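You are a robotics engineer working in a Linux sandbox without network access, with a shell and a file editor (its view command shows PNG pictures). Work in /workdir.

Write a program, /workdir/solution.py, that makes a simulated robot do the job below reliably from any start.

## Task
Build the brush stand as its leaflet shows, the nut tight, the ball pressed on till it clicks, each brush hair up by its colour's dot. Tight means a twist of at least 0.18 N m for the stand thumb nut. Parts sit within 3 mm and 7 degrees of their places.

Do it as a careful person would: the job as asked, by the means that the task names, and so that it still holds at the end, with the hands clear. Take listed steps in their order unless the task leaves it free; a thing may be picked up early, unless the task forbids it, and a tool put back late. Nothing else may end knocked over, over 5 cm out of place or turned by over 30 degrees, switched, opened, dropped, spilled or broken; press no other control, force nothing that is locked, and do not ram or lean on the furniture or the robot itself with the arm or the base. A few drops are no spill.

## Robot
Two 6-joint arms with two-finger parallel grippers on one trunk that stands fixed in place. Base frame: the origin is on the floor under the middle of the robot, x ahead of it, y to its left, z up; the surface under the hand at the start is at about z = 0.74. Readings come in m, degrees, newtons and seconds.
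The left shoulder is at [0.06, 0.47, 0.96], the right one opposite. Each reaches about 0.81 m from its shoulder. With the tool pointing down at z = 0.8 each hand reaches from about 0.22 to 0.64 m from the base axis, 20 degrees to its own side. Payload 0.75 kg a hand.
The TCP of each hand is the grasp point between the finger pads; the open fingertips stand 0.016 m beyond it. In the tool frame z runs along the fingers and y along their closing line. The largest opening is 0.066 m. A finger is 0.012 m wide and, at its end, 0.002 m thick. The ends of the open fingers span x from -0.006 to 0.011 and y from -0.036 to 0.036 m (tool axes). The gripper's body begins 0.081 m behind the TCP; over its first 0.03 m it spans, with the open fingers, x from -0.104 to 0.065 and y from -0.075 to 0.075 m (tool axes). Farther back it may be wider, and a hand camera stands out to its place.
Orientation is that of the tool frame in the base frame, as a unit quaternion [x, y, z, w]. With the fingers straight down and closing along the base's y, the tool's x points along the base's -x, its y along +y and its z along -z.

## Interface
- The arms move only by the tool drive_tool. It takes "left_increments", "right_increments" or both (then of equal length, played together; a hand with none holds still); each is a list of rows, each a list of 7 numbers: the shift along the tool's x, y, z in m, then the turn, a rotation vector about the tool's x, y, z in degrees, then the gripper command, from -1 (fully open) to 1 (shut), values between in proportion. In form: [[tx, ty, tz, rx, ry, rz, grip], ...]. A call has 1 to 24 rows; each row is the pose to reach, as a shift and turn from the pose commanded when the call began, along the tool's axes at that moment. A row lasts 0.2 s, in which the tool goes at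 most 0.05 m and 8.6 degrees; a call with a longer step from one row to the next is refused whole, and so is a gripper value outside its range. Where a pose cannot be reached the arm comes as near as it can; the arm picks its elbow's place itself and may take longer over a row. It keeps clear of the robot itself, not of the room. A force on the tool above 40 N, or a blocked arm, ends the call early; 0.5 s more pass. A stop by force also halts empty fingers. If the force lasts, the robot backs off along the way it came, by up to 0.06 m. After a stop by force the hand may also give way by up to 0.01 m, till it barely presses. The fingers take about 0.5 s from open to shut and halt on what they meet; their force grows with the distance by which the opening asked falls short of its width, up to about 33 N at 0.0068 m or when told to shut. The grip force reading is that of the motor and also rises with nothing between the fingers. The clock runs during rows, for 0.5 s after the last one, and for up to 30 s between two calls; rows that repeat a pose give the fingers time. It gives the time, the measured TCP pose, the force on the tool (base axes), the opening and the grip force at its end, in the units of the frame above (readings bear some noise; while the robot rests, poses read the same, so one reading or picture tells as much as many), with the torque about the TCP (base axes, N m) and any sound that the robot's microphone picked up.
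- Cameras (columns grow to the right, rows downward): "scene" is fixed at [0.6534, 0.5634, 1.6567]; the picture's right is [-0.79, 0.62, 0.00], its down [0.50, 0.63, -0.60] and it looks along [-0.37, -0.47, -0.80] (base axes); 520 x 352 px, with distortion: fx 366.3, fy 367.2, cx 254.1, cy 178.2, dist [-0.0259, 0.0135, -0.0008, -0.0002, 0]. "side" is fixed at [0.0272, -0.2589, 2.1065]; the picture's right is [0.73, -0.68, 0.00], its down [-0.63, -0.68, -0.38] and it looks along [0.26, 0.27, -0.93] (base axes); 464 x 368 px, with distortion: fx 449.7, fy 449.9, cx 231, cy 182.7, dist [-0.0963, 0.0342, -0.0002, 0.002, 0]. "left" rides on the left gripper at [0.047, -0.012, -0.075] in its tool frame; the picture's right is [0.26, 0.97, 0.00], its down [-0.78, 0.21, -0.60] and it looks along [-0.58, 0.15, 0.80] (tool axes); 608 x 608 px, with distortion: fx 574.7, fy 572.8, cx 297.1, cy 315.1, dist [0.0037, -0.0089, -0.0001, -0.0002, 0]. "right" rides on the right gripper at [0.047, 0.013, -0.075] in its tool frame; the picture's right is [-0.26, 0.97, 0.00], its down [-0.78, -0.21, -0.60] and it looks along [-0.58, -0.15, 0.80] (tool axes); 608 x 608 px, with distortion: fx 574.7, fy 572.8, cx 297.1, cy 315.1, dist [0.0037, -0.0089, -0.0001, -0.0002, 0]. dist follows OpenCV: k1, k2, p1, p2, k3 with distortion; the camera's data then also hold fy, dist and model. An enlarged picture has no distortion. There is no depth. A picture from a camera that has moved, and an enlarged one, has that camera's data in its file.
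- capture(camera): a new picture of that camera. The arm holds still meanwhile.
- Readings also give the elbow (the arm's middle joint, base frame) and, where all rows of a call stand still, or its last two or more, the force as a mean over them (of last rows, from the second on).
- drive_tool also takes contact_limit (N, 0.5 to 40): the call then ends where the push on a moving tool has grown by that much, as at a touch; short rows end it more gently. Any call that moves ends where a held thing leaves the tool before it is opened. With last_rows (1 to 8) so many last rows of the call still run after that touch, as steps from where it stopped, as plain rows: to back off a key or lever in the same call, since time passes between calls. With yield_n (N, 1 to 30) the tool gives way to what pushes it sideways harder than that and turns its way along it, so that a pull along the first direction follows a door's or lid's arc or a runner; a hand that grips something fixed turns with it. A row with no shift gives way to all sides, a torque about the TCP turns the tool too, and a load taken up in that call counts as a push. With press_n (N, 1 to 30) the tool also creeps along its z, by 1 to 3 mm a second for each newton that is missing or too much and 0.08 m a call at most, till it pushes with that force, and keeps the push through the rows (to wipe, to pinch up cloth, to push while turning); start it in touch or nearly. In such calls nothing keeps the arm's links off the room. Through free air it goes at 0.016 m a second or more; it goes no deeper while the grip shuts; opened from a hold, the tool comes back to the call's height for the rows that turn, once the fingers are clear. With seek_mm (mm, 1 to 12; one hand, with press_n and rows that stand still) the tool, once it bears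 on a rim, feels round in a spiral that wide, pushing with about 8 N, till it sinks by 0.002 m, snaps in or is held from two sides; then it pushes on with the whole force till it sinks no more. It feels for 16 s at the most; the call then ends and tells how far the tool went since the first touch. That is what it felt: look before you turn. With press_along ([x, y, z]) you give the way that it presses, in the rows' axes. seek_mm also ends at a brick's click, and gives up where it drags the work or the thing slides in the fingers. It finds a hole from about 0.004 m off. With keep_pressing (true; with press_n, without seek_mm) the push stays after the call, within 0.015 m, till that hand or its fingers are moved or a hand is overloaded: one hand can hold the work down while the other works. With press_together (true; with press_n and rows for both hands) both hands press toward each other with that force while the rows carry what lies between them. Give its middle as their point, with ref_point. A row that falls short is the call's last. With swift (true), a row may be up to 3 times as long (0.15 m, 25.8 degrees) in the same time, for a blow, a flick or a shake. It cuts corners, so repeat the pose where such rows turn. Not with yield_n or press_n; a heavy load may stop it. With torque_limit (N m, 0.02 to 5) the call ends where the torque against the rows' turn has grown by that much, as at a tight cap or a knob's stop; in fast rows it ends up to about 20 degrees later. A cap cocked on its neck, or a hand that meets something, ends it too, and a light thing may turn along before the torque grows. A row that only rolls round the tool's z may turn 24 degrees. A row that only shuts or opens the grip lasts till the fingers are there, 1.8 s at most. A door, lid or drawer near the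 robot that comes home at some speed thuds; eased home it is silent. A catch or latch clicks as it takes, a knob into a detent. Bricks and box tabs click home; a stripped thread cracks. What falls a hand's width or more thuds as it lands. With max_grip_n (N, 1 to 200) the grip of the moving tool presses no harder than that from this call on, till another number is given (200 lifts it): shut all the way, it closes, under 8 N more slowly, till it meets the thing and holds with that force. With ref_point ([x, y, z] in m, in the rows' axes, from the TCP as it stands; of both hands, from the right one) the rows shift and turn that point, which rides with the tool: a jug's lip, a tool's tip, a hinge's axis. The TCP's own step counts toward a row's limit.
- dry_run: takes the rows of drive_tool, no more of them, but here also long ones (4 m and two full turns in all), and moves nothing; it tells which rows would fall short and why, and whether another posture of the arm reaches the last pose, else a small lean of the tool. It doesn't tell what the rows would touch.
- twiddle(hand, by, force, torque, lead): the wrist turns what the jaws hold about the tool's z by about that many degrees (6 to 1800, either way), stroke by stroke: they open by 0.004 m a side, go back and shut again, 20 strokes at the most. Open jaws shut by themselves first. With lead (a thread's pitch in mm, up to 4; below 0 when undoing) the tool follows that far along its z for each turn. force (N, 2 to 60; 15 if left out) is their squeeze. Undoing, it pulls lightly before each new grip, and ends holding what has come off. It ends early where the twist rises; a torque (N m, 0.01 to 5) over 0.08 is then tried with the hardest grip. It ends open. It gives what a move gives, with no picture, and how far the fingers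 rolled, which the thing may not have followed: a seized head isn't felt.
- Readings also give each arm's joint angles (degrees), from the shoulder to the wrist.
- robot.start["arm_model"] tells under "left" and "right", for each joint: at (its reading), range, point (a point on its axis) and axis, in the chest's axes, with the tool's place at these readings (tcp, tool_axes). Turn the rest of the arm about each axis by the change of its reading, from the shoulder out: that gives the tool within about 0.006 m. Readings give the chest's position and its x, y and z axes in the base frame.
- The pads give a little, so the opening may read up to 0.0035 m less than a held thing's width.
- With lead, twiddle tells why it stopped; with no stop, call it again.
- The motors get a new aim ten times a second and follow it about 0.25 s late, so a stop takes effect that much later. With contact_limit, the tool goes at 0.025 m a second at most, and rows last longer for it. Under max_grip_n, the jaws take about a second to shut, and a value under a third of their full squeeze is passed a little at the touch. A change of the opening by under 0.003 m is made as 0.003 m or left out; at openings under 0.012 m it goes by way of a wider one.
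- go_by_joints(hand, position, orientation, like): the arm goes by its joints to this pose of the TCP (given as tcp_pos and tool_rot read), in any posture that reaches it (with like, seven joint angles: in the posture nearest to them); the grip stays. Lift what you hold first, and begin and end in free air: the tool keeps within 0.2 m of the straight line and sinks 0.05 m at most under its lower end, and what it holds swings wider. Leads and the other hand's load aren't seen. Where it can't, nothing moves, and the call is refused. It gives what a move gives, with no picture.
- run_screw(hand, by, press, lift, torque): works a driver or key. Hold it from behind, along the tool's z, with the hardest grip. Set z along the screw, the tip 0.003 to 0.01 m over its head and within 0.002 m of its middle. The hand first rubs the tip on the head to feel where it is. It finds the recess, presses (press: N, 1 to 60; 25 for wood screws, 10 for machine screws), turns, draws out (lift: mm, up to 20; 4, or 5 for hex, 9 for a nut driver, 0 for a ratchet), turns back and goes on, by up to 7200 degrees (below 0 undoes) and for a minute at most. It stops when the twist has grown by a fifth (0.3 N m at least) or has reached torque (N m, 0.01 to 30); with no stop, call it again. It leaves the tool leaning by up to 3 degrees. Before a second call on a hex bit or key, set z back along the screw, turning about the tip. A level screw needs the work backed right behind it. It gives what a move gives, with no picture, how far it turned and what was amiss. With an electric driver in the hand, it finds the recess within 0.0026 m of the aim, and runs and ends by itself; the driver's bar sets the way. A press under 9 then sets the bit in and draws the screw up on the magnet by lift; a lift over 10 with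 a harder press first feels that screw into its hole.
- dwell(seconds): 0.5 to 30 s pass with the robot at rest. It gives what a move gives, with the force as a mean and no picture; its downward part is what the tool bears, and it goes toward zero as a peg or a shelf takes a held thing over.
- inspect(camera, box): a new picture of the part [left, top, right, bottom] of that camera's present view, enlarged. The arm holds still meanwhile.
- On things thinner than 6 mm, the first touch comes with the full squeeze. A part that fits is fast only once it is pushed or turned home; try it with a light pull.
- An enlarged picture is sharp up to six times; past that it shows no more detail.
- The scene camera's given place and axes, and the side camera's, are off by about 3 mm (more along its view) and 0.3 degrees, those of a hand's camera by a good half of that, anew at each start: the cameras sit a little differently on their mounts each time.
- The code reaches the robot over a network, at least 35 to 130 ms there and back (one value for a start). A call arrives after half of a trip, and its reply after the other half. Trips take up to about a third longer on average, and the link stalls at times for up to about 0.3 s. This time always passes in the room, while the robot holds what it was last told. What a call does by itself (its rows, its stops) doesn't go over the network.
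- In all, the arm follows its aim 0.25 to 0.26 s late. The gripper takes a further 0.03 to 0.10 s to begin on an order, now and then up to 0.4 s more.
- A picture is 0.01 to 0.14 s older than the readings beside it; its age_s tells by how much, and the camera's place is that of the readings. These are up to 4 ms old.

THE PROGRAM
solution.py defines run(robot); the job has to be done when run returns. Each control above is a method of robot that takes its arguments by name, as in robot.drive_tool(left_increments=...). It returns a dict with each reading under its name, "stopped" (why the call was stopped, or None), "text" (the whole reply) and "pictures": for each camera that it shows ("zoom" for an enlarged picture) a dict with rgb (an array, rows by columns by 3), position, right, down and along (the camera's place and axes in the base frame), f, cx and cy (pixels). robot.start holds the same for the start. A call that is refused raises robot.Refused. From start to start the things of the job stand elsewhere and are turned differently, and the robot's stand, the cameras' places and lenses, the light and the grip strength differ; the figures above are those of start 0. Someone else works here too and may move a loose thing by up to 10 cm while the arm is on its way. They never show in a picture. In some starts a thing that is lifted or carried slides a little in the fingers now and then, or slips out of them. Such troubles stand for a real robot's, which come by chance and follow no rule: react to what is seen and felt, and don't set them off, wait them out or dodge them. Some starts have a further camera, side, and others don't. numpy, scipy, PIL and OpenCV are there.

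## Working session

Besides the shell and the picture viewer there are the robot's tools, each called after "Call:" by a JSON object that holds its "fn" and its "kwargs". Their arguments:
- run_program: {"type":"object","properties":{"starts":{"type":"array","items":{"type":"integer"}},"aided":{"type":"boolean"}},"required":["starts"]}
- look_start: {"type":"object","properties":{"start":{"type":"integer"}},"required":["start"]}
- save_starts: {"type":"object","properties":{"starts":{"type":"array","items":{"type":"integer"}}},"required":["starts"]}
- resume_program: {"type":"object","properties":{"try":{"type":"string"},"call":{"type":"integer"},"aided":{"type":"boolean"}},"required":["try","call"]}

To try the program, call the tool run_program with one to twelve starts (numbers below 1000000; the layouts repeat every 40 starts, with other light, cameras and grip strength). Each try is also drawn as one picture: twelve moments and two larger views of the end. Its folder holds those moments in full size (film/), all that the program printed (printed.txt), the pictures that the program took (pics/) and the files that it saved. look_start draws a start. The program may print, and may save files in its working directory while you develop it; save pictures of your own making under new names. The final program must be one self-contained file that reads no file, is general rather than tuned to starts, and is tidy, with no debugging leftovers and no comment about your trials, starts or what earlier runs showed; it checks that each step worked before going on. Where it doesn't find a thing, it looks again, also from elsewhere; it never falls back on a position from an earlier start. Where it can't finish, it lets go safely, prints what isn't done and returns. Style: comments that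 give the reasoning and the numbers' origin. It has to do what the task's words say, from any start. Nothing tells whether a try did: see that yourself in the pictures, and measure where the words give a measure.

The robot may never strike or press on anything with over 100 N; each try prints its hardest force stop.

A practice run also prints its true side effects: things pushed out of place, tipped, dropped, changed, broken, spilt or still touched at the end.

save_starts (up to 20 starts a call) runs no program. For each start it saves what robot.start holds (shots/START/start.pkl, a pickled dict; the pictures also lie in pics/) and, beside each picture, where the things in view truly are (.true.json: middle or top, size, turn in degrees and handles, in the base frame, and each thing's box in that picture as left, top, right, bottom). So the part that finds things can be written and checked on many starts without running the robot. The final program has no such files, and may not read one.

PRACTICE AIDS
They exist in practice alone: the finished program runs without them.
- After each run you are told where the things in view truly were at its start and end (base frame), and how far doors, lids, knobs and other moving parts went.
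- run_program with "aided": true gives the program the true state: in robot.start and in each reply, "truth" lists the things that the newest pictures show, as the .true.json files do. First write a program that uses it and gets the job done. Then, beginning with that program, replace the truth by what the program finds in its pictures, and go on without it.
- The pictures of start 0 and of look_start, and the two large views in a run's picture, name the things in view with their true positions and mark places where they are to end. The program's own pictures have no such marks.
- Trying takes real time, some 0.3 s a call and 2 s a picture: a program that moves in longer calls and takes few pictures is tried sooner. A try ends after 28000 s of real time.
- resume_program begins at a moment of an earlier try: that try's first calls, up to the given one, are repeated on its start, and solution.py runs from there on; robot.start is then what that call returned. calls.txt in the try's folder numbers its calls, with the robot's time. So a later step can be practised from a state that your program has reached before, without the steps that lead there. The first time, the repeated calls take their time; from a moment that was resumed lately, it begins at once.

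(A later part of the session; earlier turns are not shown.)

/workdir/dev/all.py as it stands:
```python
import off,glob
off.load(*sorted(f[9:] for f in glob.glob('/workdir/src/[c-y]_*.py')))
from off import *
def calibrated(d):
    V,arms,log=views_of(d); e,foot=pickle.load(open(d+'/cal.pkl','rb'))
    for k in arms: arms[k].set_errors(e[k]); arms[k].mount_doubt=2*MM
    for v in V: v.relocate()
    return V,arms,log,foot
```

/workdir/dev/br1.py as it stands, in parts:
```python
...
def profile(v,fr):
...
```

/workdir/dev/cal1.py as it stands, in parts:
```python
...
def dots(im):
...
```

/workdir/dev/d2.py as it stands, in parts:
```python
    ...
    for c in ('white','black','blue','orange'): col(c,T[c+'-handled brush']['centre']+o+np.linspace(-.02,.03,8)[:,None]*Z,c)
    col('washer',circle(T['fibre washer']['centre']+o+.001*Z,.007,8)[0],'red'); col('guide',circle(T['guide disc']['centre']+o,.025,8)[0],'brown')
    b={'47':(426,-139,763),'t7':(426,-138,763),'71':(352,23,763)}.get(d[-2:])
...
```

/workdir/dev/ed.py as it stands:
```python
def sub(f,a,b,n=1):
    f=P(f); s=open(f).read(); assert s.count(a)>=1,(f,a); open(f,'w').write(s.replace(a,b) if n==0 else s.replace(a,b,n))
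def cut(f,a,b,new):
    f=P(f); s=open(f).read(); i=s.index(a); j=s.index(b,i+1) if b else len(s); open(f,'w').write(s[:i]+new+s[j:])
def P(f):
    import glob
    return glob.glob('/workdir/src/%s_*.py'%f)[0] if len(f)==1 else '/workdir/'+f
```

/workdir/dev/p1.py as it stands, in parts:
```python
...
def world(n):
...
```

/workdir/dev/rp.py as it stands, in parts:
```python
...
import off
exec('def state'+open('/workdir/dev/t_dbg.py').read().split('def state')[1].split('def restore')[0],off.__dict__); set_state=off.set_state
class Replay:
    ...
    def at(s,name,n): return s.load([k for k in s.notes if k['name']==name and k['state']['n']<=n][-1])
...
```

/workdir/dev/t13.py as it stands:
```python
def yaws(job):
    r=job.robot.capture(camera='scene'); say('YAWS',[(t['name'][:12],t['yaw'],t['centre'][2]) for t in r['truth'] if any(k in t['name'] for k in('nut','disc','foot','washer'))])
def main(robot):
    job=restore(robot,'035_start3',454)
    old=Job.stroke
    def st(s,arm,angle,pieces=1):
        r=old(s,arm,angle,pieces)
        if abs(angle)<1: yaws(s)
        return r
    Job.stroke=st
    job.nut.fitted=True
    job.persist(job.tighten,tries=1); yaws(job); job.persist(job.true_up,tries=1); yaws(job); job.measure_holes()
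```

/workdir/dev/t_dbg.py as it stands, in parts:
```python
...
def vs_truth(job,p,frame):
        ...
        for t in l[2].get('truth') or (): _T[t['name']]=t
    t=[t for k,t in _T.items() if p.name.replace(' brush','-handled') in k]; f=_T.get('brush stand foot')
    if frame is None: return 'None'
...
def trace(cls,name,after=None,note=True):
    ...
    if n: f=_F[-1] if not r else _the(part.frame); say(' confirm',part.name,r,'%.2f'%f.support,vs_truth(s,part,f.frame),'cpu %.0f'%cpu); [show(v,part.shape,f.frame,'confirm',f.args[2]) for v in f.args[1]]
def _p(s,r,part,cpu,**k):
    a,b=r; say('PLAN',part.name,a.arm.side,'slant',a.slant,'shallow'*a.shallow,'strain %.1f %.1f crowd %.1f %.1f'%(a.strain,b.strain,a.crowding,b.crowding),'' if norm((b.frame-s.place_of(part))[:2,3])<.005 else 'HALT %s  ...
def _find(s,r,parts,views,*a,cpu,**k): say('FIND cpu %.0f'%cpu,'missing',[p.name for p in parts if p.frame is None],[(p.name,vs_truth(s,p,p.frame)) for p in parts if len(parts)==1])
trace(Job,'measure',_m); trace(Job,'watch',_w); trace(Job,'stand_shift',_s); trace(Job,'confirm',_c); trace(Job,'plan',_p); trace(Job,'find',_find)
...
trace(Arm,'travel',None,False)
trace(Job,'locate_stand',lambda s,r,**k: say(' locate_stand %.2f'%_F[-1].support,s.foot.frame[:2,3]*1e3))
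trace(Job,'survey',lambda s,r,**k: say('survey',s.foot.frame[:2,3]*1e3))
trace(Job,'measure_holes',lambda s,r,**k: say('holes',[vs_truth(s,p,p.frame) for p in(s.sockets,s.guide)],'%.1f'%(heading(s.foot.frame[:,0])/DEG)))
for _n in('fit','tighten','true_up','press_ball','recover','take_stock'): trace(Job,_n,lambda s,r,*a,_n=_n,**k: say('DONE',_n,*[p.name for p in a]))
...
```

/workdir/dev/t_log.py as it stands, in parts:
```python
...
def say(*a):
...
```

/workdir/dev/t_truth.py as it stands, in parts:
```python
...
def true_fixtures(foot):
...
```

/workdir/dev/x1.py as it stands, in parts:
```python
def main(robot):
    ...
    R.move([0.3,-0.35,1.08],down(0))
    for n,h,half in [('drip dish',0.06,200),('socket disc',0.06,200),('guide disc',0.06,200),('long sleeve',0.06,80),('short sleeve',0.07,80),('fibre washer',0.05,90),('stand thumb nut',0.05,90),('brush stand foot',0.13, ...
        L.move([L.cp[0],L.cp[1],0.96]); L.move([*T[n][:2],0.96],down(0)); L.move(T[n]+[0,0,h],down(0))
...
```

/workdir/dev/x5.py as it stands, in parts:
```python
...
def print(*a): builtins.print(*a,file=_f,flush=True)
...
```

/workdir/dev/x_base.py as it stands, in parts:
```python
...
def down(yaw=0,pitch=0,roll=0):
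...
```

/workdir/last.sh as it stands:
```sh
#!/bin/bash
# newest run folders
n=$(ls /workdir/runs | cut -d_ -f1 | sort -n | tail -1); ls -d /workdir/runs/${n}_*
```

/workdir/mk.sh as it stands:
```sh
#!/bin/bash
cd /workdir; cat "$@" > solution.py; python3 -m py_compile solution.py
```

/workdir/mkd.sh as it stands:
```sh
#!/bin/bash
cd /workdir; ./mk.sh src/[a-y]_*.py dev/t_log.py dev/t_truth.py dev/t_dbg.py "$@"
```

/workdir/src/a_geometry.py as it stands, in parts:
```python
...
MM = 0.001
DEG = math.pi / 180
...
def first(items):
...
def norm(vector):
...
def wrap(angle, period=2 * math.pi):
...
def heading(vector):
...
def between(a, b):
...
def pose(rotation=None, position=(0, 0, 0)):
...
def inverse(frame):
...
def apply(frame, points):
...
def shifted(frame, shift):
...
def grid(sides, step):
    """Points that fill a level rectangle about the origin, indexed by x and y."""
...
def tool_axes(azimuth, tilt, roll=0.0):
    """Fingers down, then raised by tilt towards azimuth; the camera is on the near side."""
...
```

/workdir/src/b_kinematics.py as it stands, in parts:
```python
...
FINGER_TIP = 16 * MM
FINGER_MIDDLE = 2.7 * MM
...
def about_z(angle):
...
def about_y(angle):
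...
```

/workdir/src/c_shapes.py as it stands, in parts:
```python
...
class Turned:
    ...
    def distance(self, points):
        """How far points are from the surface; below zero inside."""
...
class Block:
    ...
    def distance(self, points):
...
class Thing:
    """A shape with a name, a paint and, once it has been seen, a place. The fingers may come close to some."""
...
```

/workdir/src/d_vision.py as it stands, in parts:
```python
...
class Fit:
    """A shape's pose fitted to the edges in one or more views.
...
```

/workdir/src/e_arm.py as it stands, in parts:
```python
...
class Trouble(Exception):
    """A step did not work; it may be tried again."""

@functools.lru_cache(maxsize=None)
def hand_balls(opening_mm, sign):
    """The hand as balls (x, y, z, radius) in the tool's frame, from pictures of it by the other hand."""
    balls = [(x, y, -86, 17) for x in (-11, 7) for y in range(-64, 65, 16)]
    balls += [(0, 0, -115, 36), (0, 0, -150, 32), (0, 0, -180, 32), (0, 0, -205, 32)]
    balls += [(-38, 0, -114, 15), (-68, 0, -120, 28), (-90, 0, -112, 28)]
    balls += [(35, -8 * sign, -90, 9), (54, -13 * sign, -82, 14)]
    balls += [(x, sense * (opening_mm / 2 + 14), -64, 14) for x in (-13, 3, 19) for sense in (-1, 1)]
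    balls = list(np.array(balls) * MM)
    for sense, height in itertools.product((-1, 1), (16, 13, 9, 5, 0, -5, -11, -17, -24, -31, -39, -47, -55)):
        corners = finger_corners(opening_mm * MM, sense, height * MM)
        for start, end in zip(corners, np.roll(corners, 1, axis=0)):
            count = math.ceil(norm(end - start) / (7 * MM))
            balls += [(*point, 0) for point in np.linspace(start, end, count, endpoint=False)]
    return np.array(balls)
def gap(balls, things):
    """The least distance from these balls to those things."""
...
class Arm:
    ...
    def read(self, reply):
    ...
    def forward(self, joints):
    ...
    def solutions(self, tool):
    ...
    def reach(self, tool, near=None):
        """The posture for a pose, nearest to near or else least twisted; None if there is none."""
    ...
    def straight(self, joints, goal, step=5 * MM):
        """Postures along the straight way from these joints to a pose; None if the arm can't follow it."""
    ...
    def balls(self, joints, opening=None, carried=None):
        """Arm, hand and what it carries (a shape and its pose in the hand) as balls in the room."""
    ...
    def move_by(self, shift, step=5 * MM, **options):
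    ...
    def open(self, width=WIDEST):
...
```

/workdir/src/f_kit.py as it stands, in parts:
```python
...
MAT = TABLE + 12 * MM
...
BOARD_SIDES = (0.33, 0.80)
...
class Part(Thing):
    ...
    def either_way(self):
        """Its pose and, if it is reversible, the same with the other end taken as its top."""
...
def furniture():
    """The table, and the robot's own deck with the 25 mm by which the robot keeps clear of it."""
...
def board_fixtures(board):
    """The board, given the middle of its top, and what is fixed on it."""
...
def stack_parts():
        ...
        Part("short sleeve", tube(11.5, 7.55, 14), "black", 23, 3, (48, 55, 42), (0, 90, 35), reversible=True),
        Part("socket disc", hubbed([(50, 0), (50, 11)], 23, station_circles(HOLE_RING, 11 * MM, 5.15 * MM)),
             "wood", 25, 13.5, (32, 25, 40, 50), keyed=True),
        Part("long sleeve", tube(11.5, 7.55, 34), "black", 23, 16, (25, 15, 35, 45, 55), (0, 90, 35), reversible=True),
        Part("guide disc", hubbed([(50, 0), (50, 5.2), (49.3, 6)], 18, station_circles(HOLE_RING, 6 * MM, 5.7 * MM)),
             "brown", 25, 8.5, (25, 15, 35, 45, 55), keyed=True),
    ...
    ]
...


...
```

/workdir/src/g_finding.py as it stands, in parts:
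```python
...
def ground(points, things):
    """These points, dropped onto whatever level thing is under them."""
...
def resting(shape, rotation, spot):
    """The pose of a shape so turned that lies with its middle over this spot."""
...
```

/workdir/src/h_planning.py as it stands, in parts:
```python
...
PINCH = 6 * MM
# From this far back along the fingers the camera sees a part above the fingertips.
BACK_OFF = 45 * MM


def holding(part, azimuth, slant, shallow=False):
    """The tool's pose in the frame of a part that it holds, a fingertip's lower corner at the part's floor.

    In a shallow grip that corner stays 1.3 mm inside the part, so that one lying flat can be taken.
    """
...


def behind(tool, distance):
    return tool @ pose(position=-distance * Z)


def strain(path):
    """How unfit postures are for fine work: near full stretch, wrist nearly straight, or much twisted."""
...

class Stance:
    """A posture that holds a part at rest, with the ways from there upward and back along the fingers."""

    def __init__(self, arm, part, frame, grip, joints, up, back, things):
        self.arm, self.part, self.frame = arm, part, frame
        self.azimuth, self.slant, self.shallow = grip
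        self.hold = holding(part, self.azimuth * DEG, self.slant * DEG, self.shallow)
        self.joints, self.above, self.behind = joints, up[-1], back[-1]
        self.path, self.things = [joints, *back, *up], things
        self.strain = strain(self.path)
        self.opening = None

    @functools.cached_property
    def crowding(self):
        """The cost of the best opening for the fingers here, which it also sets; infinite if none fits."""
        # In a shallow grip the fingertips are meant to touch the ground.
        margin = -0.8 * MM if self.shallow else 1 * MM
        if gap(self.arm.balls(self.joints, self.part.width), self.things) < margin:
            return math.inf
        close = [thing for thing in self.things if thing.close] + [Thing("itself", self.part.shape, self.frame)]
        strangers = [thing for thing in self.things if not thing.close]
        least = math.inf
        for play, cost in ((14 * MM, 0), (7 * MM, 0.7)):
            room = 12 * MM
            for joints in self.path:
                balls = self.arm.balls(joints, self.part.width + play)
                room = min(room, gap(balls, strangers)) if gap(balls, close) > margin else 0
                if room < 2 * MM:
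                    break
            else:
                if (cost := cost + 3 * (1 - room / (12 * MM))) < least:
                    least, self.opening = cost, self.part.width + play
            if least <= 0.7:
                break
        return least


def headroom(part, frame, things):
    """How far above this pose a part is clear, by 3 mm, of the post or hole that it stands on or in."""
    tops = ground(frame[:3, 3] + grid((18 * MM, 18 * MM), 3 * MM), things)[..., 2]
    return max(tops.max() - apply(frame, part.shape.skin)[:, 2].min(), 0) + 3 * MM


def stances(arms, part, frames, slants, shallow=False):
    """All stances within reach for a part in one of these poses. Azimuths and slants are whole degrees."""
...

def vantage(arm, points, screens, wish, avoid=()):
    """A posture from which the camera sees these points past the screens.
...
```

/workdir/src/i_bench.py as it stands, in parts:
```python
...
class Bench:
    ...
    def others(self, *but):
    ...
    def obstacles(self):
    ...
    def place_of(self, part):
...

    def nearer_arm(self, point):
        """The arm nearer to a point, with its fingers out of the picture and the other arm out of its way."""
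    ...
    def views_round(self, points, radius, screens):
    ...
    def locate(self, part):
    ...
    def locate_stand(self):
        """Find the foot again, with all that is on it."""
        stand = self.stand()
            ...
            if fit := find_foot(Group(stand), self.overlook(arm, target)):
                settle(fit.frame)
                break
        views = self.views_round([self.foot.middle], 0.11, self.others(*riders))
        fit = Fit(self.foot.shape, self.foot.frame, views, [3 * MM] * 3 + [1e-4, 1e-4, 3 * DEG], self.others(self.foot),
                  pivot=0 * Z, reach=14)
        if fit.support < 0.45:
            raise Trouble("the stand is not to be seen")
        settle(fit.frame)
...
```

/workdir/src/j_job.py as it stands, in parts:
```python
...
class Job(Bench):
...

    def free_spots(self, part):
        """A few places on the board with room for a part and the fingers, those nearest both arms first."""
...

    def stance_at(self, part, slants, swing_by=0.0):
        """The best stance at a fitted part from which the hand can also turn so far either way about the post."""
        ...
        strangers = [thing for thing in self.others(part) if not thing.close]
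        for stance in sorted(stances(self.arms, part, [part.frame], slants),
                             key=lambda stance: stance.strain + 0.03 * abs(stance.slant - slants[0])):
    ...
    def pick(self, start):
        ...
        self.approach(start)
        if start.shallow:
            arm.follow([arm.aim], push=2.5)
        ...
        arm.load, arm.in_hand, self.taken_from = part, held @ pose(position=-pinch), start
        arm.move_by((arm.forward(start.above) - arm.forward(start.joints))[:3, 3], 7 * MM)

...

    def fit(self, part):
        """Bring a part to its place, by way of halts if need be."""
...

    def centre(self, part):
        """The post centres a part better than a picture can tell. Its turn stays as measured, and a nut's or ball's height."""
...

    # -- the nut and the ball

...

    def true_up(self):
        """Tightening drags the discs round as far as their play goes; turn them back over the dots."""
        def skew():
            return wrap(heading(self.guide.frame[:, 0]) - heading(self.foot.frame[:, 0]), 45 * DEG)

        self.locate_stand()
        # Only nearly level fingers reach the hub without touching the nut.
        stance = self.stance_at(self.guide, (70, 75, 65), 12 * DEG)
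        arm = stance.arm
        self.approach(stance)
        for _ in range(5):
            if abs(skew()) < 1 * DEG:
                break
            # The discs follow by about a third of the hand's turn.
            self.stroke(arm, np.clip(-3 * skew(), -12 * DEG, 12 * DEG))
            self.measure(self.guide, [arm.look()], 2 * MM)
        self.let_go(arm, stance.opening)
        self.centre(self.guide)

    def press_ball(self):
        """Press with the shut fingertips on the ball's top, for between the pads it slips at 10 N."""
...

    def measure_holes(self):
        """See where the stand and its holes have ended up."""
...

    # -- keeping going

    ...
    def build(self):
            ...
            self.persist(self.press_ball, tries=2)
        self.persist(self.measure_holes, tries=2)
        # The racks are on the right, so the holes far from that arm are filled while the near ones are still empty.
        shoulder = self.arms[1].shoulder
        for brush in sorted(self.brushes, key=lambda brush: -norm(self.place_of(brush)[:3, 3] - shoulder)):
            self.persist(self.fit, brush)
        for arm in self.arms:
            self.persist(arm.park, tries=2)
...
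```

```bash
cd /workdir && cat $(./last.sh)/out.txt | sed 's/measure.*lean//; s/\[[0-9]*\]//; s/[(),'"'"']//g; s/brush stand/f/; s/socket disc/s/; s/guide disc/g/; s/fibre washer/w/; s/stand thumb/n/' | tr '\n' ' ' | tr -s ' '
```

```text
 confirm thumb nut True 0.75 err [0.5 -0.7 0.1] lean 0/T0 cpu 2 DONE fit thumb nut 0/T0 h 5.3 0/T0 h 5.2 0/T0 h 5.2 stroke 0.16 0/T0 h 4.9 stroke 0.17 0/T0 h 4.7 stroke 0.10 0/T0 h 4.7 stroke 0.10 0/T0 h 4.3 stroke 0.15 0/T0 h 4.1 stroke 0.16 0/T0 h 3.8 stroke 0.10 0/T0 h 3.3 stroke 0.09 0/T0 h 3.2 stroke 0.12 0/T0 h 2.9 stroke 0.12 0/T0 h 2.6 stroke 0.10 0/T0 h 2.3 stroke 0.11 0/T0 h 2.0 stroke 0.18 0/T0 h 2.1 stroke 0.15 0/T0 h 1.7 stroke 0.12 0/T0 h 1.3 stroke 0.16 0/T0 h 1.2 stroke 0.13 0/T0 h 0.9 stroke 0.10 YAWS [f -90.0 0.825 s 0.0 0.807 g 179.0 0.862 w -129.0 0.872 n -121.0 0.882] stroke 0.08 YAWS [f -90.0 0.825 s 0.0 0.807 g 179.0 0.862 w -129.0 0.872 n -157.0 0.882] stroke 0.07 YAWS [f -90.0 0.825 s 0.0 0.807 g 179.0 0.862 w -129.0 0.872 n 168.0 0.882] stroke 0.11 YAWS [f -90.0 0.825 s 0.0 0.807 g 179.0 0.862 w -129.0 0.872 n 131.0 0.882] stroke 0.09 YAWS [f -90.0 0.825 s 0.0 0.807 g 179.0 0.862 w -129.0 0.872 n 94.0 0.882] stroke 0.04 YAWS [f -90.0 0.825 s 0.0 0.807 g 179.0 0.862 w -129.0 0.872 n 57.0 0.882] stroke 0.05 YAWS [f -90.0 0.825 s 0.0 0.807 g 179.0 0.862 w -129.0 0.872 n 20.0 0.881] stroke 0.09 YAWS [f -90.0 0.825 s 0.0 0.807 g 179.0 0.862 w -129.0 0.872 n -15.0 0.881] stroke 0.09 YAWS [f -90.0 0.825 s 0.0 0.807 g 179.0 0.862 w -129.0 0.872 n -52.0 0.881] stroke 0.08 YAWS [f -90.0 0.825 s 0.0 0.807 g 179.0 0.862 w -129.0 0.872 n -88.0 0.881] stroke 0.06 YAWS [f -90.0 0.825 s 0.0 0.807 g 179.0 0.862 w -129.0 0.872 n -124.0 0.881] stroke 0.08 YAWS [f -90.0 0.825 s 0.0 0.807 g 179.0 0.862 w -129.0 0.872 n -162.0 0.881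] stroke 0.06 YAWS [f -90.0 0.825 s 0.0 0.807 g 179.0 0.862 w -129.0 0.872 n 162.0 0.881] stroke 0.07 YAWS [f -90.0 0.825 s -1.0 0.807 g 178.0 0.862 w -130.0 0.872 n 126.0 0.881] stroke 0.05 YAWS [f -90.0 0.825 s -1.0 0.807 g 177.0 0.862 w -132.0 0.872 n 90.0 0.881] stroke 0.11 YAWS [f -90.0 0.825 s -2.0 0.807 g 176.0 0.862 w -134.0 0.872 n 53.0 0.881] stroke 0.10 YAWS [f -90.0 0.825 s -2.0 0.807 g 176.0 0.862 w -135.0 0.872 n 16.0 0.88] stroke 0.10 YAWS [f -90.0 0.825 s -3.0 0.807 g 176.0 0.862 w -136.0 0.872 n -18.0 0.88] stroke 0.13 YAWS [f -90.0 0.825 s -4.0 0.807 g 176.0 0.861 w -137.0 0.872 n -53.0 0.88] stroke 0.15 YAWS [f -90.0 0.825 s -4.0 0.807 g 176.0 0.861 w -139.0 0.872 n -89.0 0.88] stroke 0.21 YAWS [f -90.0 0.825 s -4.0 0.807 g 176.0 0.861 w -141.0 0.872 n -124.0 0.88] stroke 0.22 YAWS [f -90.0 0.825 s -4.0 0.807 g 176.0 0.861 w -142.0 0.872 n -155.0 0.88] stroke 0.23 YAWS [f -90.0 0.825 s -4.0 0.807 g 176.0 0.861 w -144.0 0.871 n -173.0 0.88] stroke 0.28 YAWS [f -90.0 0.825 s -3.0 0.807 g 176.0 0.861 w -144.0 0.871 n -176.0 0.88] stroke 0.22 YAWS [f -90.0 0.825 s -3.0 0.807 g 176.0 0.861 w -144.0 0.871 n -178.0 0.88] stroke 0.20 YAWS [f -90.0 0.825 s -3.0 0.807 g 176.0 0.861 w -144.0 0.871 n -179.0 0.88] stroke 0.25 YAWS [f -90.0 0.825 s -4.0 0.807 g 176.0 0.861 w -144.0 0.871 n -179.0 0.88] stroke 0.27 YAWS [f -90.0 0.825 s -4.0 0.807 g 176.0 0.861 w -144.0 0.871 n -180.0 0.88] stroke 0.30 YAWS [f -90.0 0.825 s -4.0 0.807 g 176.0 0.861 w -144.0 0.871 n 180.0 0.88] DONE tighten YAWS [f -90.0 0.825 s -4.0 0.807 g 176.0 0.861 w -144.0 0.871 n 180.0 0.88] locate_stand 0.87 [463.16 13.57] TROUBLE in stance_at : no grip reaches the g [] DONE recover YAWS [f -90.0 0.825 s -4.0 0.807 g 176.0 0.861 w -144.0 0.871 n 180.0 0.88] locate_stand 0.87 [463.19 13.63] holes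 [err [0.0 0.0 0.5] lean 0 yaw -3.3/T0-4 err [0.0 0.0 1.0] lean 0 yaw -3.8/T0-4] -0.1 
```

```bash
cd /workdir && cat > /tmp/t.py <<'EOF'
from rp import *
R=Replay('038_start3'); job,a=R.at('stance_at',400); p=job.guide; print(R.notes[-1]['state']['n'],[(k['name'],k['state']['n']) for k in R.notes[-8:]])
for sl in (55,60,65,70,75,80):
    S=sorted(stances(job.arms,p,[p.frame],[sl]),key=lambda s:s.strain)
    print(sl,len(S))
    for s in S[:2]:
        b=s.arm.balls(s.joints,p.width); print('  ',s.arm.side,s.azimuth,'%.1f'%s.strain,s.crowding,[(t.name,round(gap(b,[t])*1e3,1)) for t in s.things if gap(b,[t])<.004])
EOF
./py /tmp/t.py
```

```text
340 [('measure', 119), ('let_go', 324), ('true_up', 327), ('locate_stand', 327), ('stance_at', 337), ('recover', 337), ('measure_holes', 340), ('locate_stand', 340)]
55 54
   right 90 0.3 inf [('washer', np.float64(1.6)), ('thumb nut', np.float64(-0.2))]
   left 100 0.3 inf [('washer', np.float64(1.6)), ('thumb nut', np.float64(-0.2))]
60 57
   left 100 0.4 inf [('washer', np.float64(1.6)), ('thumb nut', np.float64(-0.2))]
   right 90 0.4 inf [('washer', np.float64(1.6)), ('thumb nut', np.float64(-0.2))]
65 56
   left 60 0.3 inf [('washer', np.float64(1.6)), ('thumb nut', np.float64(-0.2))]
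   left 20 0.3 inf [('washer', np.float64(1.6)), ('thumb nut', np.float64(-0.2))]
70 56
   left 30 0.2 inf [('washer', np.float64(1.6)), ('thumb nut', np.float64(0.2))]
   left 50 0.2 inf [('washer', np.float64(1.6)), ('thumb nut', np.float64(0.2))]
75 54
   right 140 0.0 inf [('washer', np.float64(1.6)), ('thumb nut', np.float64(0.6))]
   left 40 0.0 inf [('washer', np.float64(1.6)), ('thumb nut', np.float64(0.6))]
80 52
   right 140 0.0 inf [('washer', np.float64(1.6)), ('thumb nut', np.float64(1.4))]
   left 40 0.0 inf [('washer', np.float64(1.6)), ('thumb nut', np.float64(1.4))]
```

```bash
cd /workdir && cat > /tmp/e1.py <<'EOF'
from ed import *
sub('j','def stance_at(self, part, slants, swing_by=0.0):','def stance_at(self, part, slants, swing_by=0.0, shallow=False):')
sub('j','stances(self.arms, part, [part.frame], slants),','stances(self.arms, part, [part.frame], slants, shallow),')
sub('j','''        # Only nearly level fingers reach the hub without touching the nut.
        stance = self.stance_at(self.guide, (70, 75, 65), 12 * DEG)''','''        # Only nearly level fingers fit between the disc and the nut's rim.
        stance = self.stance_at(self.guide, (75, 72), 12 * DEG, shallow=True)''')
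sub('dev/t13.py',"'035_start3',454","'038_start3',327")
sub('dev/t13.py',"job.persist(job.tighten,tries=1); ","")
EOF
./py /tmp/e1.py; ./mkd.sh dev/t13.py; tail -32 runs/038_start3/calls.txt | cut -c1-80 | head -5
```

```text
779 1289.9 s drive_tool
780 1292.1 s drive_tool
781 1292.2 s capture
782 1293.4 s drive_tool
783 1296.1 s drive_tool
```

Call:
{"fn": "resume_program", "kwargs": {"try": "038_start3", "call": 781, "aided": true}}

```text
start 3: the program ran to its end; ended at 1401 s after 71 calls; force stops 0; side effects: none; picture: runs/039_start3/film.png
truly, at the start (base frame, m): brush stand foot middle [0.465, 0.01, 0.825], turned -90.0 degrees; drip dish middle [0.36, 0.185, 0.76], turned -90.0 degrees; short sleeve middle [0.466, 0.244, 0.759], turned -91.0 degrees; socket disc middle [0.317, 0.39, 0.763], turned 142.0 degrees; long sleeve middle [0.621, 0.242, 0.751], turned 89.0 degrees; guide disc middle [0.537, 0.332, 0.761], turned -93.0 degrees; fibre washer middle [0.325, 0.055, 0.761], turned -90.0 degrees; red-handled brush middle [0.467, -0.219, 0.847], turned -90.0 degrees; orange-handled brush middle [0.377, -0.275, 0.847], turned -90.0 degrees; yellow-handled brush middle [0.465, -0.329, 0.847], turned -90.0 degrees; green-handled brush middle [0.377, -0.163, 0.847], turned -90.0 degrees; blue-handled brush middle [0.377, -0.327, 0.847], turned -90.0 degrees; purple-handled brush middle [0.467, -0.163, 0.847], turned -90.0 degrees; black-handled brush middle [0.377, -0.219, 0.847], turned -90.0 degrees; white-handled brush middle [0.465, -0.273, 0.847], turned -90.0 degrees; stand thumb nut middle [0.325, -0.01, 0.759], turned -90.0 degrees
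truly, at the end (base frame, m): brush stand foot middle [0.464, 0.011, 0.825], turned -90.0 degrees; drip dish middle [0.464, 0.01, 0.774], turned 178.0 degrees; socket disc middle [0.464, 0.01, 0.807], turned 0.0 degrees; long sleeve middle [0.464, 0.01, 0.835], turned -165.0 degrees; guide disc middle [0.464, 0.01, 0.861], turned -178.0 degrees; fibre washer middle [0.464, 0.01, 0.871], turned -138.0 degrees; red-handled brush middle [0.467, -0.219, 0.847], turned -90.0 degrees; orange-handled brush middle [0.377, -0.275, 0.847], turned -90.0 degrees; yellow-handled brush middle [0.465, -0.329, 0.847], turned -90.0 degrees; green-handled brush middle [0.377, -0.163, 0.847], turned -90.0 degrees; blue-handled brush middle [0.377, -0.327, 0.847], turned -90.0 degrees; purple-handled brush middle [0.467, -0.163, 0.847], turned -90.0 degrees; black-handled brush middle [0.377, -0.219, 0.847], turned -90.0 degrees; white-handled brush middle [0.465, -0.273, 0.847], turned -90.0 degrees; stand thumb nut middle [0.464, 0.011, 0.88], turned -178.0 degrees; ball knob middle [0.279, 0.076, 0.763], turned 66.0 degrees
```

```bash
cd /workdir && cat > o.sh <<'EOF'
#!/bin/bash
cat ${1:-$(./last.sh)}/out.txt | sed 's/[(),'"'"']//g; s/brush stand/f/; s/fibre washer/w/; s/stand thumb/n/' | tr -s ' ' | cut -c1-190
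EOF
chmod +x o.sh; ./o.sh
```

```text
[1] YAWS [f -90.0 0.825 socket disc -4.0 0.807 guide disc 176.0 0.861 w -144.0 0.871 n 180.0 0.88]
[11] locate_stand 0.77 [463.69 13.62]
[15] measure 0.68/258 err [-0.6 -0.2 -0.2] lean 0 yaw -2.9/T0-4 h -1.2
[18] measure 0.65/357 err [-0.6 -0.4 -0.4] lean 0 yaw -3.0/T0-4 h -1.4
[23] stroke -0.25
[24] YAWS [f -90.0 0.825 socket disc -3.0 0.807 guide disc 177.0 0.861 w -143.0 0.871 n -180.0 0.88]
[25] measure 0.81/71 err [-0.2 -0.4 -0.4] lean 0 yaw -3.0/T0-3 h -1.4
[29] stroke -0.30
[30] YAWS [f -90.0 0.825 socket disc -2.0 0.807 guide disc 179.0 0.861 w -142.0 0.871 n -179.0 0.88]
[31] measure 0.83/61 err [-0.4 0.7 -0.4] lean 0 yaw -3.0/T0-1 h -1.4
[35] stroke -0.30
[36] YAWS [f -90.0 0.825 socket disc -1.0 0.807 guide disc 180.0 0.861 w -141.0 0.871 n -179.0 0.88]
[37] measure 0.83/66 err [-0.6 0.4 -0.6] lean 0 yaw -3.0/T00 h -1.6
[41] stroke -0.24
[42] YAWS [f -90.0 0.825 socket disc -1.0 0.807 guide disc -179.0 0.861 w -140.0 0.871 n -178.0 0.88]
[43] measure 0.85/64 err [-0.3 0.6 -0.6] lean 0 yaw -3.0/T01 h -1.6
[47] stroke -0.20
[48] YAWS [f -90.0 0.825 socket disc 0.0 0.807 guide disc -178.0 0.861 w -138.0 0.871 n -178.0 0.88]
[49] measure 0.83/63 err [-0.4 0.5 -0.5] lean 0 yaw -3.0/T02 h -1.5
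[51] DONE true_up
[52] YAWS [f -90.0 0.825 socket disc 0.0 0.807 guide disc -178.0 0.861 w -138.0 0.871 n -178.0 0.88]
[64] locate_stand 0.87 [463.3 13.5]
[71] holes [err [0.0 1.0 0.5] lean 0 yaw 0.4/T00 err [0.0 1.0 1.0] lean 0 yaw 2.5/T02] -0.1
```

```bash
cd /workdir && cat > /tmp/e1.py <<'EOF'
from ed import *
s=open(P('j')).read()
cut('j','    def measure_holes','    # -- keeping going','')
cut('j','    def true_up','    def press_ball','''    def true_up(self):
        """Tightening drags the discs round as far as their play goes; turn the holes back over the dots."""
        for tries_left in (2, 1, 0):
            self.locate_stand()
            skew = wrap(heading(self.guide.frame[:, 0]) - heading(self.foot.frame[:, 0]), 45 * DEG)
            if abs(skew) < 1.5 * DEG or not tries_left:
                return
            # Only nearly level fingers fit between the disc and the nut's rim.
            stance = self.stance_at(self.guide, (75, 72), 12 * DEG, shallow=True)
            self.approach(stance)
            # The clamped discs creep after the fingers by about 1.3 degrees a stroke; the nut stays.
            for _ in range(round(abs(skew) / (1.3 * DEG))):
                self.stroke(stance.arm, -math.copysign(9 * DEG, skew))
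            self.let_go(stance.arm, stance.opening)
            self.centre(self.guide)

''')
c=s[s.index('    def centre('):s.index('    # -- the nut and the ball')]
sub('j',c,'')
sub('i','    def nearer_arm',c+'    def nearer_arm')
sub('i','''        settle(fit.frame)
        self.foot_doubtful = False
''','''        settle(fit.frame)
        self.foot_doubtful = False
        for disc in (self.sockets, self.guide):
            if disc.fitted:
                disc.frame = Fit(disc.shape, disc.frame, views, [0.5 * MM] * 3 + [1e-4, 1e-4, 4 * DEG], self.others(disc), reach=10).frame
                self.centre(disc)
''')
sub('i','views = self.views_round([self.foot.middle], 0.11, self.others(*riders))','views = self.views_round([apply(self.foot.frame, 55 * MM * Z)], 0.1, self.others(*riders))')
sub('i','"""Find the foot again, with all that is on it."""','"""Find the foot again, with all that is on it, and see how the discs with the holes are turned."""')
sub('j','self.persist(self.measure_holes, tries=2)','self.persist(self.locate_stand, tries=2)')
sub('dev/t_dbg.py',"trace(Job,'measure_holes',","trace(Job,'locate_stand',")
EOF
./py /tmp/e1.py
cat > dev/mc.py <<'EOF'
"""planning without a robot: job=make(n)"""
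from p1 import *
def make(n):
    arms,foot,P=world(n)
    job=Job(arms[0].robot); job.foot.frame=foot.frame; job.board=foot.frame@pose(position=(-.03,0,0))
    job.fixtures=furniture()+board_fixtures(job.board)+true_fixtures(foot.frame)[-1:]
    for p,q in zip(job.parts,P): p.frame=q.frame
    for a in job.arms: a.joints=a.aim=a.reach(pose(tool_axes(0,0),a.shoulder+(.2,0,.12)))
    return job
def upto(job,part):
    for p in job.stack:
        if p is part: break
        p.frame=job.place_of(p); p.fitted=p.close=True
def scatter(job,p,rng,lean,box):
    p.frame=None; O=job.others()
    while 1:
        spot=ground(job.foot.frame[:3,3]+rng.uniform(*box),O); fr=resting(p.shape,about_z(rng.uniform(0,6.28))@about_y(lean),spot)
        if spot[2]<MAT+.001 and gap(np.pad(apply(fr,p.shape.skin),((0,0),(0,1))),O)>-.0003: p.frame=fr; return
def solve(job,p):
    out=[]
    for k in range(4):
        try: a,b=job.plan(p)
        except Trouble: return out+['FAIL']
        q=a.part; q.frame=b.frame; out.append('%s%s%d%s'%('' if q is p else q.name[:3]+':',a.arm.side[0],a.slant,'s'*a.shallow))
        if q is p and job.in_place(p): return out
        out[-1]+='>%.0f'%(between(q.axis,Z)/DEG)
    return out+['LOOP']
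if __name__=='__main__':
    name,N=sys.argv[1],int(sys.argv[2]); rng=np.random.default_rng(1); ok=0
    for i in range(N):
        n=rng.integers(40); job=make(n); p=rng.choice([p for p in job.parts if name in p.name]); upto(job,p)
        lean=float(sys.argv[3])*DEG if len(sys.argv)>3 else rng.choice(p.rests)
        if p.slender:
            for b in sorted(job.brushes,key=lambda b:-norm(job.place_of(b)[:3,3]-job.arms[1].shoulder)):
                if b is p: break
                b.frame=job.place_of(b); b.fitted=True
        scatter(job,p,rng,lean,((-.2,-.42,0),(.12,.1,0)) if p.slender else ((-.22,-.15,0),(.16,.35,0)))
        at=((p.middle-job.foot.frame[:3,3])*1e3).round().astype(int)[:2]; az=heading(p.axis)/DEG; t=time.time(); r=solve(job,p); good=r[-1] not in('FAIL','LOOP'); ok+=good
        if not good or i<6: print(n,p.name[:6],at,'lean %.0f az %.0f'%(lean/DEG,az),*r,'%.0fs'%(time.time()-t),flush=True)
    print(name,ok,'of',N)
EOF
(timeout 500 ./py dev/mc.py ball 30 > /tmp/o1.txt 2>&1 & timeout 500 ./py dev/mc.py brush 30 89 > /tmp/o2.txt 2>&1; wait); cat /tmp/o1.txt /tmp/o2.txt
```

```text
18 ball [-59 264] lean 104 az -162 l60>49 r10>0 l10 15s
3 ball [ 66 119] lean 0 az 0 l26 0s
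4 ball [-48 -83] lean 49 az 73 r60>49 l10>0 r26 11s
20 ball [-159  335] lean 49 az 42 l10>0 l18 5s
16 ball [ 75 157] lean 104 az 14 l100>49 r10>0 l10 13s
28 ball [ -45 -119] lean 104 az -53 FAIL 2s
34 ball [ 85 -54] lean 49 az -52 FAIL 1s
27 ball [-140  266] lean 132 az -63 l90>49 l60>49 l60>49 l60>49 LOOP 33s
ball 27 of 30
18 green  [ 104 -345] lean 89 az 112 r65s 4s
34 blue b [-135 -284] lean 89 az 101 r78s 5s
19 blue b [-163  -96] lean 89 az -139 r88s 8s
30 red br [-187 -145] lean 89 az 22 r88s 5s
18 yellow [ 62 -65] lean 89 az 69 FAIL 4s
22 orange [-139 -378] lean 89 az -50 r45s 4s
20 white  [ -26 -318] lean 89 az 88 FAIL 4s
30 black  [ -57 -229] lean 89 az 73 FAIL 8s
16 purple [ 94 -61] lean 89 az 28 FAIL 3s
38 purple [  46 -147] lean 89 az -13 FAIL 2s
25 blue b [ 111 -272] lean 89 az 159 FAIL 3s
28 black  [  90 -411] lean 89 az -1 FAIL 1s
29 black  [-115 -270] lean 89 az -93 FAIL 4s
6 blue b [ -33 -171] lean 89 az 77 FAIL 7s
brush 21 of 30
```

```bash
cd /workdir && cat > /tmp/e1.py <<'EOF'
from ed import *
cut('h','def holding(','def behind(','''@functools.lru_cache(maxsize=None)
def holding(part, azimuth, grip):
    """The tool's pose in the frame of a part that it holds from this azimuth."""
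    sine, cosine = abs(math.sin(grip.slant * DEG)), abs(math.cos(grip.slant * DEG))
    depth, floor = PINCH, grip.floor
    if grip.shallow:
        floor = max(floor, 1.3 * MM)
        if part.slender:
            depth = (np.interp(floor, *part.shape.profile.T[::-1]) - 1.3 * MM - 5.6 * MM * cosine) / max(sine, 0.5)
    height = floor + depth * cosine + 5.6 * MM * sine
    return pose(tool_axes(azimuth * DEG, grip.slant * DEG), height * Z) @ pose(position=(-FINGER_MIDDLE, 0, depth - FINGER_TIP))


''')
sub('h','BACK_OFF = 45 * MM\n','''BACK_OFF = 45 * MM

# slant is the angle in degrees between the fingers and the part's axis, and floor the
# height in the part of the fingertips' lower corner. In a shallow grip that corner
# stays 1.3 mm inside the part's outline, so that one lying flat can be taken.
Grip = collections.namedtuple("Grip", "slant floor shallow")
''')
cut('h','class Stance:','def headroom','''class Stance:
    """A posture that holds a part at rest, with the ways from there upward and back along the fingers."""

    def __init__(self, arm, part, frame, azimuth, grip, joints, lift, things):
        self.arm, self.part, self.frame, self.azimuth, self.grip = arm, part, frame, azimuth, grip
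        self.hold, self.joints, self.lift, self.things = holding(part, azimuth, grip), joints, lift, things
        self.strain = strain([joints])
        self.above = self.behind = self.opening = None

    @functools.cached_property
    def crowding(self):
        """The cost of these ways, with the best opening of the fingers; infinite if there is no room.

        It is worked out only when asked for, and sets the ways' ends and the opening.
        """
        arm, tool = self.arm, self.frame @ self.hold
        # In a shallow grip the fingertips are meant to touch the ground.
        margin = -0.8 * MM if self.grip.shallow else 1 * MM
        if gap(arm.balls(self.joints, self.part.width), self.things) < margin:
            return math.inf
        up, back = (arm.straight(self.joints, goal, 15 * MM) for goal in (shifted(tool, self.lift * Z), behind(tool, BACK_OFF)))
        if not (up and back):
            return math.inf
        self.above, self.behind, path = up[-1], back[-1], [self.joints, *back, *up]
        close = [thing for thing in self.things if thing.close] + [Thing("itself", self.part.shape, self.frame)]
        strangers = [thing for thing in self.things if not thing.close]
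        least = math.inf
        for play, cost in ((14 * MM, 0), (7 * MM, 0.7)):
            room = 12 * MM
            for joints in path:
                balls = arm.balls(joints, self.part.width + play)
                room = min(room, gap(balls, strangers)) if gap(balls, close) > margin else -1
                if room < margin + 1 * MM:
                    break
            else:
                if (cost := cost + 3 * (1 - room / (12 * MM))) < least:
                    least, self.opening = cost, self.part.width + play
            if least <= 0.7:
                break
        return least + strain(path) - self.strain

    def needs(self, part, frame):
        """Whether the arm needs the room that a part would take in this pose."""
        things = [Thing(part.name, part.shape, frame)]
        return any(gap(self.arm.balls(joints, self.opening), things) < 12 * MM for joints in (self.joints, self.above, self.behind))


''')
cut('h','def stances(','def vantage','''def stances(arms, part, frames, grips):
    """All stances within reach for a part in one of these poses, the fingers level or pointing down."""
    found, things = [], [thing for thing in arms[0].obstacles() if thing is not part]
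    for frame in frames:
        lift = max(headroom(part, frame, things) + 14 * MM, 30 * MM)
        for grip, azimuth in itertools.product(grips, range(0, 360, 10)):
            tool = frame @ holding(part, azimuth, grip)
            if tool[2, 2] < 0.05:
                found += [Stance(arm, part, frame, azimuth, grip, joints, lift, things)
                          for arm in arms for joints in arm.solutions(tool)]
    return found


def best_move(starts, ends):
    """The best two stances, one of each, that have the same grip; None if there are none."""
    pairs, alike = [], collections.defaultdict(list)
    for end in ends:
        alike[end.arm, end.grip].append(end)
    for start in starts:
        for end in alike[start.arm, start.grip]:
            if not start.part.keyed or (start.azimuth - end.azimuth) % 90 == 0:
                effort = 0.5 * start.strain + end.strain + 0.1 * abs(start.joints - end.joints).sum()
                pairs.append((effort + 0.03 * abs(end.grip.slant - end.part.slants[0]), start, end))
    least, best = math.inf, None
    for cost, start, end in sorted(pairs, key=first):
        if cost < least and cost + end.crowding < least and cost + end.crowding + start.crowding < least:
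            least, best = cost + end.crowding + start.crowding, (start, end)
    return best


''')
cut('j','    def free_spots','    def stance_at','''    def free_poses(self, part, rotation):
        """A few poses of a part, so turned, with 3 cm of room round it on the board; those handiest for both arms first."""
        spots, frame = apply(self.board, grid(BOARD_SIDES, 15 * MM).reshape(-1, 3)), resting(part.shape, rotation, 0 * Z)
        points = spots[:, None] + apply(frame, part.shape.skin[::5])
        room = (np.divide(BOARD_SIDES, 2) - abs(apply(inverse(self.board), points)[..., :2])).min(2) + 15 * MM
        for thing in self.others(part):
            if not isinstance(thing.shape, Slab):
                room = np.minimum(room, thing.shape.distance(apply(inverse(thing.frame), points)))
        chosen = []
        for spot in sorted(spots[room.min(1) > 30 * MM],
                           key=lambda spot: sum((norm(spot - arm.shoulder) - 0.45) ** 2 for arm in self.arms)):
            if len(chosen) < 6 and all(norm(spot - other) > 0.08 for other in chosen):
                chosen.append(spot)
        return [shifted(frame, spot) for spot in chosen]

    def halts(self, part):
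        """Sets of poses in which a part can be put down for a while, the most nearly upright first."""
        if part.slender and self.guide.fitted:
            yield [shifted(self.place_of(brush), part.drop * Z) for brush in self.brushes if brush is not part]
        for lean in part.rests[int(part.slender):]:
            # Left leaning sideways or towards the robot, it is easy to take again from its top end.
            yield [frame for azimuth in ((90, 180, 270) if lean else (0,))
                   for frame in self.free_poses(part, about_z(azimuth * DEG) @ about_y(lean))]

    def move_home(self, part, frames):
        """The two stances of a move from one of these poses to the part's place; None if no grip suits both."""
        # The lean of a nut or ball is known well enough only when it stands on its flat.
        if part in (self.nut, self.ball) and frames[0][2, 2] < 0.94:
            return None
        seat = shifted(self.place_of(part), part.drop * Z)
        for shallow in (False, True):
            grips = [Grip(slant, part.floor, shallow) for slant in part.slants]
            if move := best_move(stances(self.arms, part, frames, grips), stances(self.arms, part, [seat], grips)):
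                return move
        return None

    def move_to_halt(self, part, frames, suits):
        """The same for a move to a halt that suits. For that any slant will do, and any place along a brush."""
        holds = [(part.floor, False), (part.floor, True)] + [(floor * MM, True) for floor in (75, 140, 45) if part.slender]
        unsuited = []
        for floor, shallow in holds:
            starts = stances(self.arms, part, frames, [Grip(slant, floor, shallow) for slant in range(-170, 180, 10)])
            starts = [start for start in starts if start.crowding < math.inf]
            for halts in self.halts(part) if starts else ():
                ends = stances(self.arms, part, halts, sorted({start.grip for start in starts}))
                while move := best_move(starts, [end for end in ends if end.frame.tobytes() not in unsuited]):
                    if suits(move[1].frame):
                        return move
                    unsuited.append(move[1].frame.tobytes())
        return None

    def plan(self, part):
        """A part's next move, on a way to its place with as few halts as can be; None if there is none."""
        @functools.lru_cache(maxsize=None)
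        def leads_home(frame, halts):
            return way([np.frombuffer(frame).reshape(4, 4)], halts) is not None

        def way(frames, halts):
            if halts == 0:
                return self.move_home(part, frames)
            return self.move_to_halt(part, frames, lambda frame: leads_home(frame.tobytes(), halts - 1))

        if not way([shifted(self.place_of(part), part.drop * Z)], 0):
            return None
        for halts in range(3 if part in (self.nut, self.ball) else 2):
            if move := way(part.either_way(), halts):
                return move
        if part is self.ball:
            # Out of a tight corner it is taken as if it stood upright.
            return way([pose(position=part.middle - part.shape.middle)], 1)
        return None

    def blockers(self, part):
        """A move that a part would have without some of the others, and those others."""
        movable = {other: other.frame for other in self.others(part) if other in self.parts and (other.slender or not other.fitted)}
        order = sorted(movable, key=lambda other: -norm(other.middle - part.middle))
        for other in movable:
            other.frame = None
        move = self.plan(part)
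        for other in order:
            other.frame = movable[other]
            if move and any(stance.needs(other, other.frame) for stance in move):
                if better := self.plan(part):
                    move = better
                else:
                    other.frame = None
        blockers = [other for other in order if other.frame is None]
        for other in blockers:
            other.frame = movable[other]
        if not blockers:
            raise Trouble(f"no grip reaches the {part.name}")
        return move, blockers

''')
sub('j','''        for stance in sorted(stances(self.arms, part, [part.frame], slants, shallow),
                             key=lambda stance: stance.strain + 0.03 * abs(stance.slant - slants[0])):''','''        for stance in sorted(stances(self.arms, part, [part.frame], [Grip(slant, part.floor, shallow) for slant in slants]),
                             key=lambda stance: stance.strain + 0.03 * abs(stance.grip.slant - slants[0])):''')
sub('j','if start.shallow:','if start.grip.shallow:')
sub('j','arm.move_by((arm.forward(start.above) - arm.forward(start.joints))[:3, 3], 7 * MM)','arm.move_by(start.lift * Z, 7 * MM)')
cut('j','    def fit(self','    # -- the nut and','''    def carry(self, start, end):
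        self.pick(start)
        self.place(start, end)

    def set_aside(self, part, wanted):
        """Put a part where it is out of the way of the wanted move."""
        def suits(frame):
            return not any(stance.needs(part, frame) for stance in wanted)

        if part.doubtful:
            self.locate(part)
        if not suits(part.frame):
            if not (move := self.move_to_halt(part, part.either_way(), suits)):
                raise Trouble(f"the {part.name} is in the way")
            part.fitted = False
            self.carry(*move)

    def fit(self, part, make_way=True):
        """Bring a part to its place, by way of halts if need be. If it may not make way for itself, it may have to wait."""
        if self.foot_doubtful:
            self.locate_stand()
        part.fitted = False
        for _ in range(6):
            if part.doubtful or part.frame is None:
                self.locate(part)
            if not self.in_place(part):
                if move := self.plan(part):
                    self.carry(*move)
                elif not make_way:
                    return
                else:
                    move, blockers = self.blockers(part)
                    if not any([self.persist(self.set_aside, other, move, tries=2) for other in blockers]):
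                        break
            if self.in_place(part):
                part.fitted, part.doubtful = True, False
                if not part.slender:
                    self.centre(part)
                return
        raise Trouble(f"the {part.name} does not get to its place")

''')
sub('j','''        for brush in sorted(self.brushes, key=lambda brush: -norm(self.place_of(brush)[:3, 3] - shoulder)):
            self.persist(self.fit, brush)
''','''        for make_way in (False, True, True):
            for brush in sorted(self.brushes, key=lambda brush: -norm(self.place_of(brush)[:3, 3] - shoulder)):
                if not brush.fitted:
                    self.persist(self.fit, brush, make_way, tries=4)
''')
sub('dev/t_dbg.py',"""def _p(s,r,part,cpu,**k):
    a,b=r; say('PLAN',part.name,a.arm.side,'slant',a.slant,'shallow'*a.shallow,""","""def _p(s,r,part,cpu,**k):
    if r is None: return say('NO PLAN',part.name,'cpu %.0f'%cpu)
    a,b=r; say('PLAN',part.name,a.arm.side,'slant',a.grip.slant,'shallow'*a.grip.shallow,'floor %.0f'%(a.grip.floor*1e3)*(a.grip.floor!=part.floor),""")
cut('dev/mc.py','def solve','if __name__','''def solve(job,p):
    out=[]
    def do(a,b):
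        q=a.part; q.frame=b.frame; out.append('%s%s%d%s%s>%.0f'%('' if q is p else q.name[:3]+':',a.arm.side[0],a.grip.slant,'s'*a.grip.shallow,'@%.0f'%(a.grip.floor*1e3)*(a.grip.floor!=q.floor),between(q.axis,Z)/DEG))
    for k in range(6):
        if m:=job.plan(p): do(*m)
        else:
            try: m,B=job.blockers(p)
            except Trouble: return out+['FAIL']
            n=len(out); out.append('[%s]'%','.join(b.name[:3] for b in B))
            for b in B:
                if mm:=job.move_to_halt(b,b.either_way(),lambda f: not any(s.needs(b,f) for s in m)): b.fitted=False; do(*mm)
            if len(out)==n+1: return out+['FAIL']
        if job.in_place(p): p.fitted=True; return out
    return out+['LOOP']
''')
sub('dev/mc.py','if not good or i<6:','if not good or len(r)>1:')
EOF
./py /tmp/e1.py
(timeout 560 ./py dev/mc.py ball 30 > /tmp/o1.txt 2>&1 & timeout 560 ./py dev/mc.py brush 30 89 > /tmp/o2.txt 2>&1; wait); cat /tmp/o1.txt /tmp/o2.txt
```

```text
18 ball [-59 264] lean 104 az -162 l60>49 l20>0 l18>0 35s
4 ball [-48 -83] lean 49 az 73 r60>49 l10>0 r18>0 15s
20 ball [-159  335] lean 49 az 42 l10>0 l18>0 2s
16 ball [ 75 157] lean 104 az 14 l100>49 r40>0 l18>0 31s
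28 ball [ -45 -119] lean 104 az -53 l-110s>76 l-30>0 l10>0 12s
8 ball [-121  270] lean 104 az -176 l100>49 l20>0 l10>0 37s
39 ball [-164  260] lean 132 az -77 l90>49 l-40>0 l18>0 31s
34 ball [ 85 -54] lean 49 az -52 FAIL 2s
26 ball [113  86] lean 167 az 3 l-130s>104 l60>0 r35>0 54s
33 ball [ 54 268] lean 104 az 77 l60>49 r10>0 l26>0 30s
27 ball [ 86 332] lean 104 az 174 l-50>49 l-40>0 l10>0 50s
13 ball [-59 145] lean 167 az -118 l-110>76 l-40>0 l26>0 29s
18 ball [ 94 293] lean 167 az 88 l120>76 l30>0 l18>0 38s
27 ball [-140  266] lean 132 az -63 l90>49 l50s>0 l10>0 71s
20 ball [-56 284] lean 104 az -68 l-50>0 l18>0 2s
10 ball [-122 -113] lean 76 az -85 r80>49 r50>0 r45>0 33s
6 ball [-171   38] lean 132 az -121 l-70>49 l10>0 l18>0 36s
22 ball [  3 270] lean 76 az 131 l30>0 l26>0 2s
11 ball [-80 -95] lean 76 az 102 r70>49 l10>0 l26>0 16s
7 ball [-101  138] lean 49 az -81 l30>0 l35>0 2s
6 ball [ 69 148] lean 132 az -112 l-120>76 l30>0 l26>0 17s
14 ball [-191   94] lean 104 az 48 l60>0 l35>0 2s
36 ball [-163  332] lean 104 az 106 l-40>0 l18>0 4s
18 yellow [ 62 -65] lean 89 az 69 r120s@75>89 r88s>0 16s
20 white  [ -26 -318] lean 89 az 88 r150s@45>89 r65s>0 11s
30 black  [ -57 -229] lean 89 az 73 [ora,red] ora:r50>0 red:r50>0 r-90s>0 l35>0 65s
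16 purple [ 94 -61] lean 89 az 28 [gre] gre:l40>0 r140s@45>89 l45s>0 37s
38 purple [  46 -147] lean 89 az -13 [red] red:l60>0 r100s>89 l55s>0 31s
27 black  [116 -26] lean 89 az -129 l120s>89 l55s>0 15s
28 black  [  90 -411] lean 89 az -1 r110s@140>89 l55s>0 8s
29 black  [-115 -270] lean 89 az -93 r50s@140>0 l35>0 6s
6 blue b [ -33 -171] lean 89 az 77 r100s@140>89 l55s>0 15s
brush 30 of 30
```

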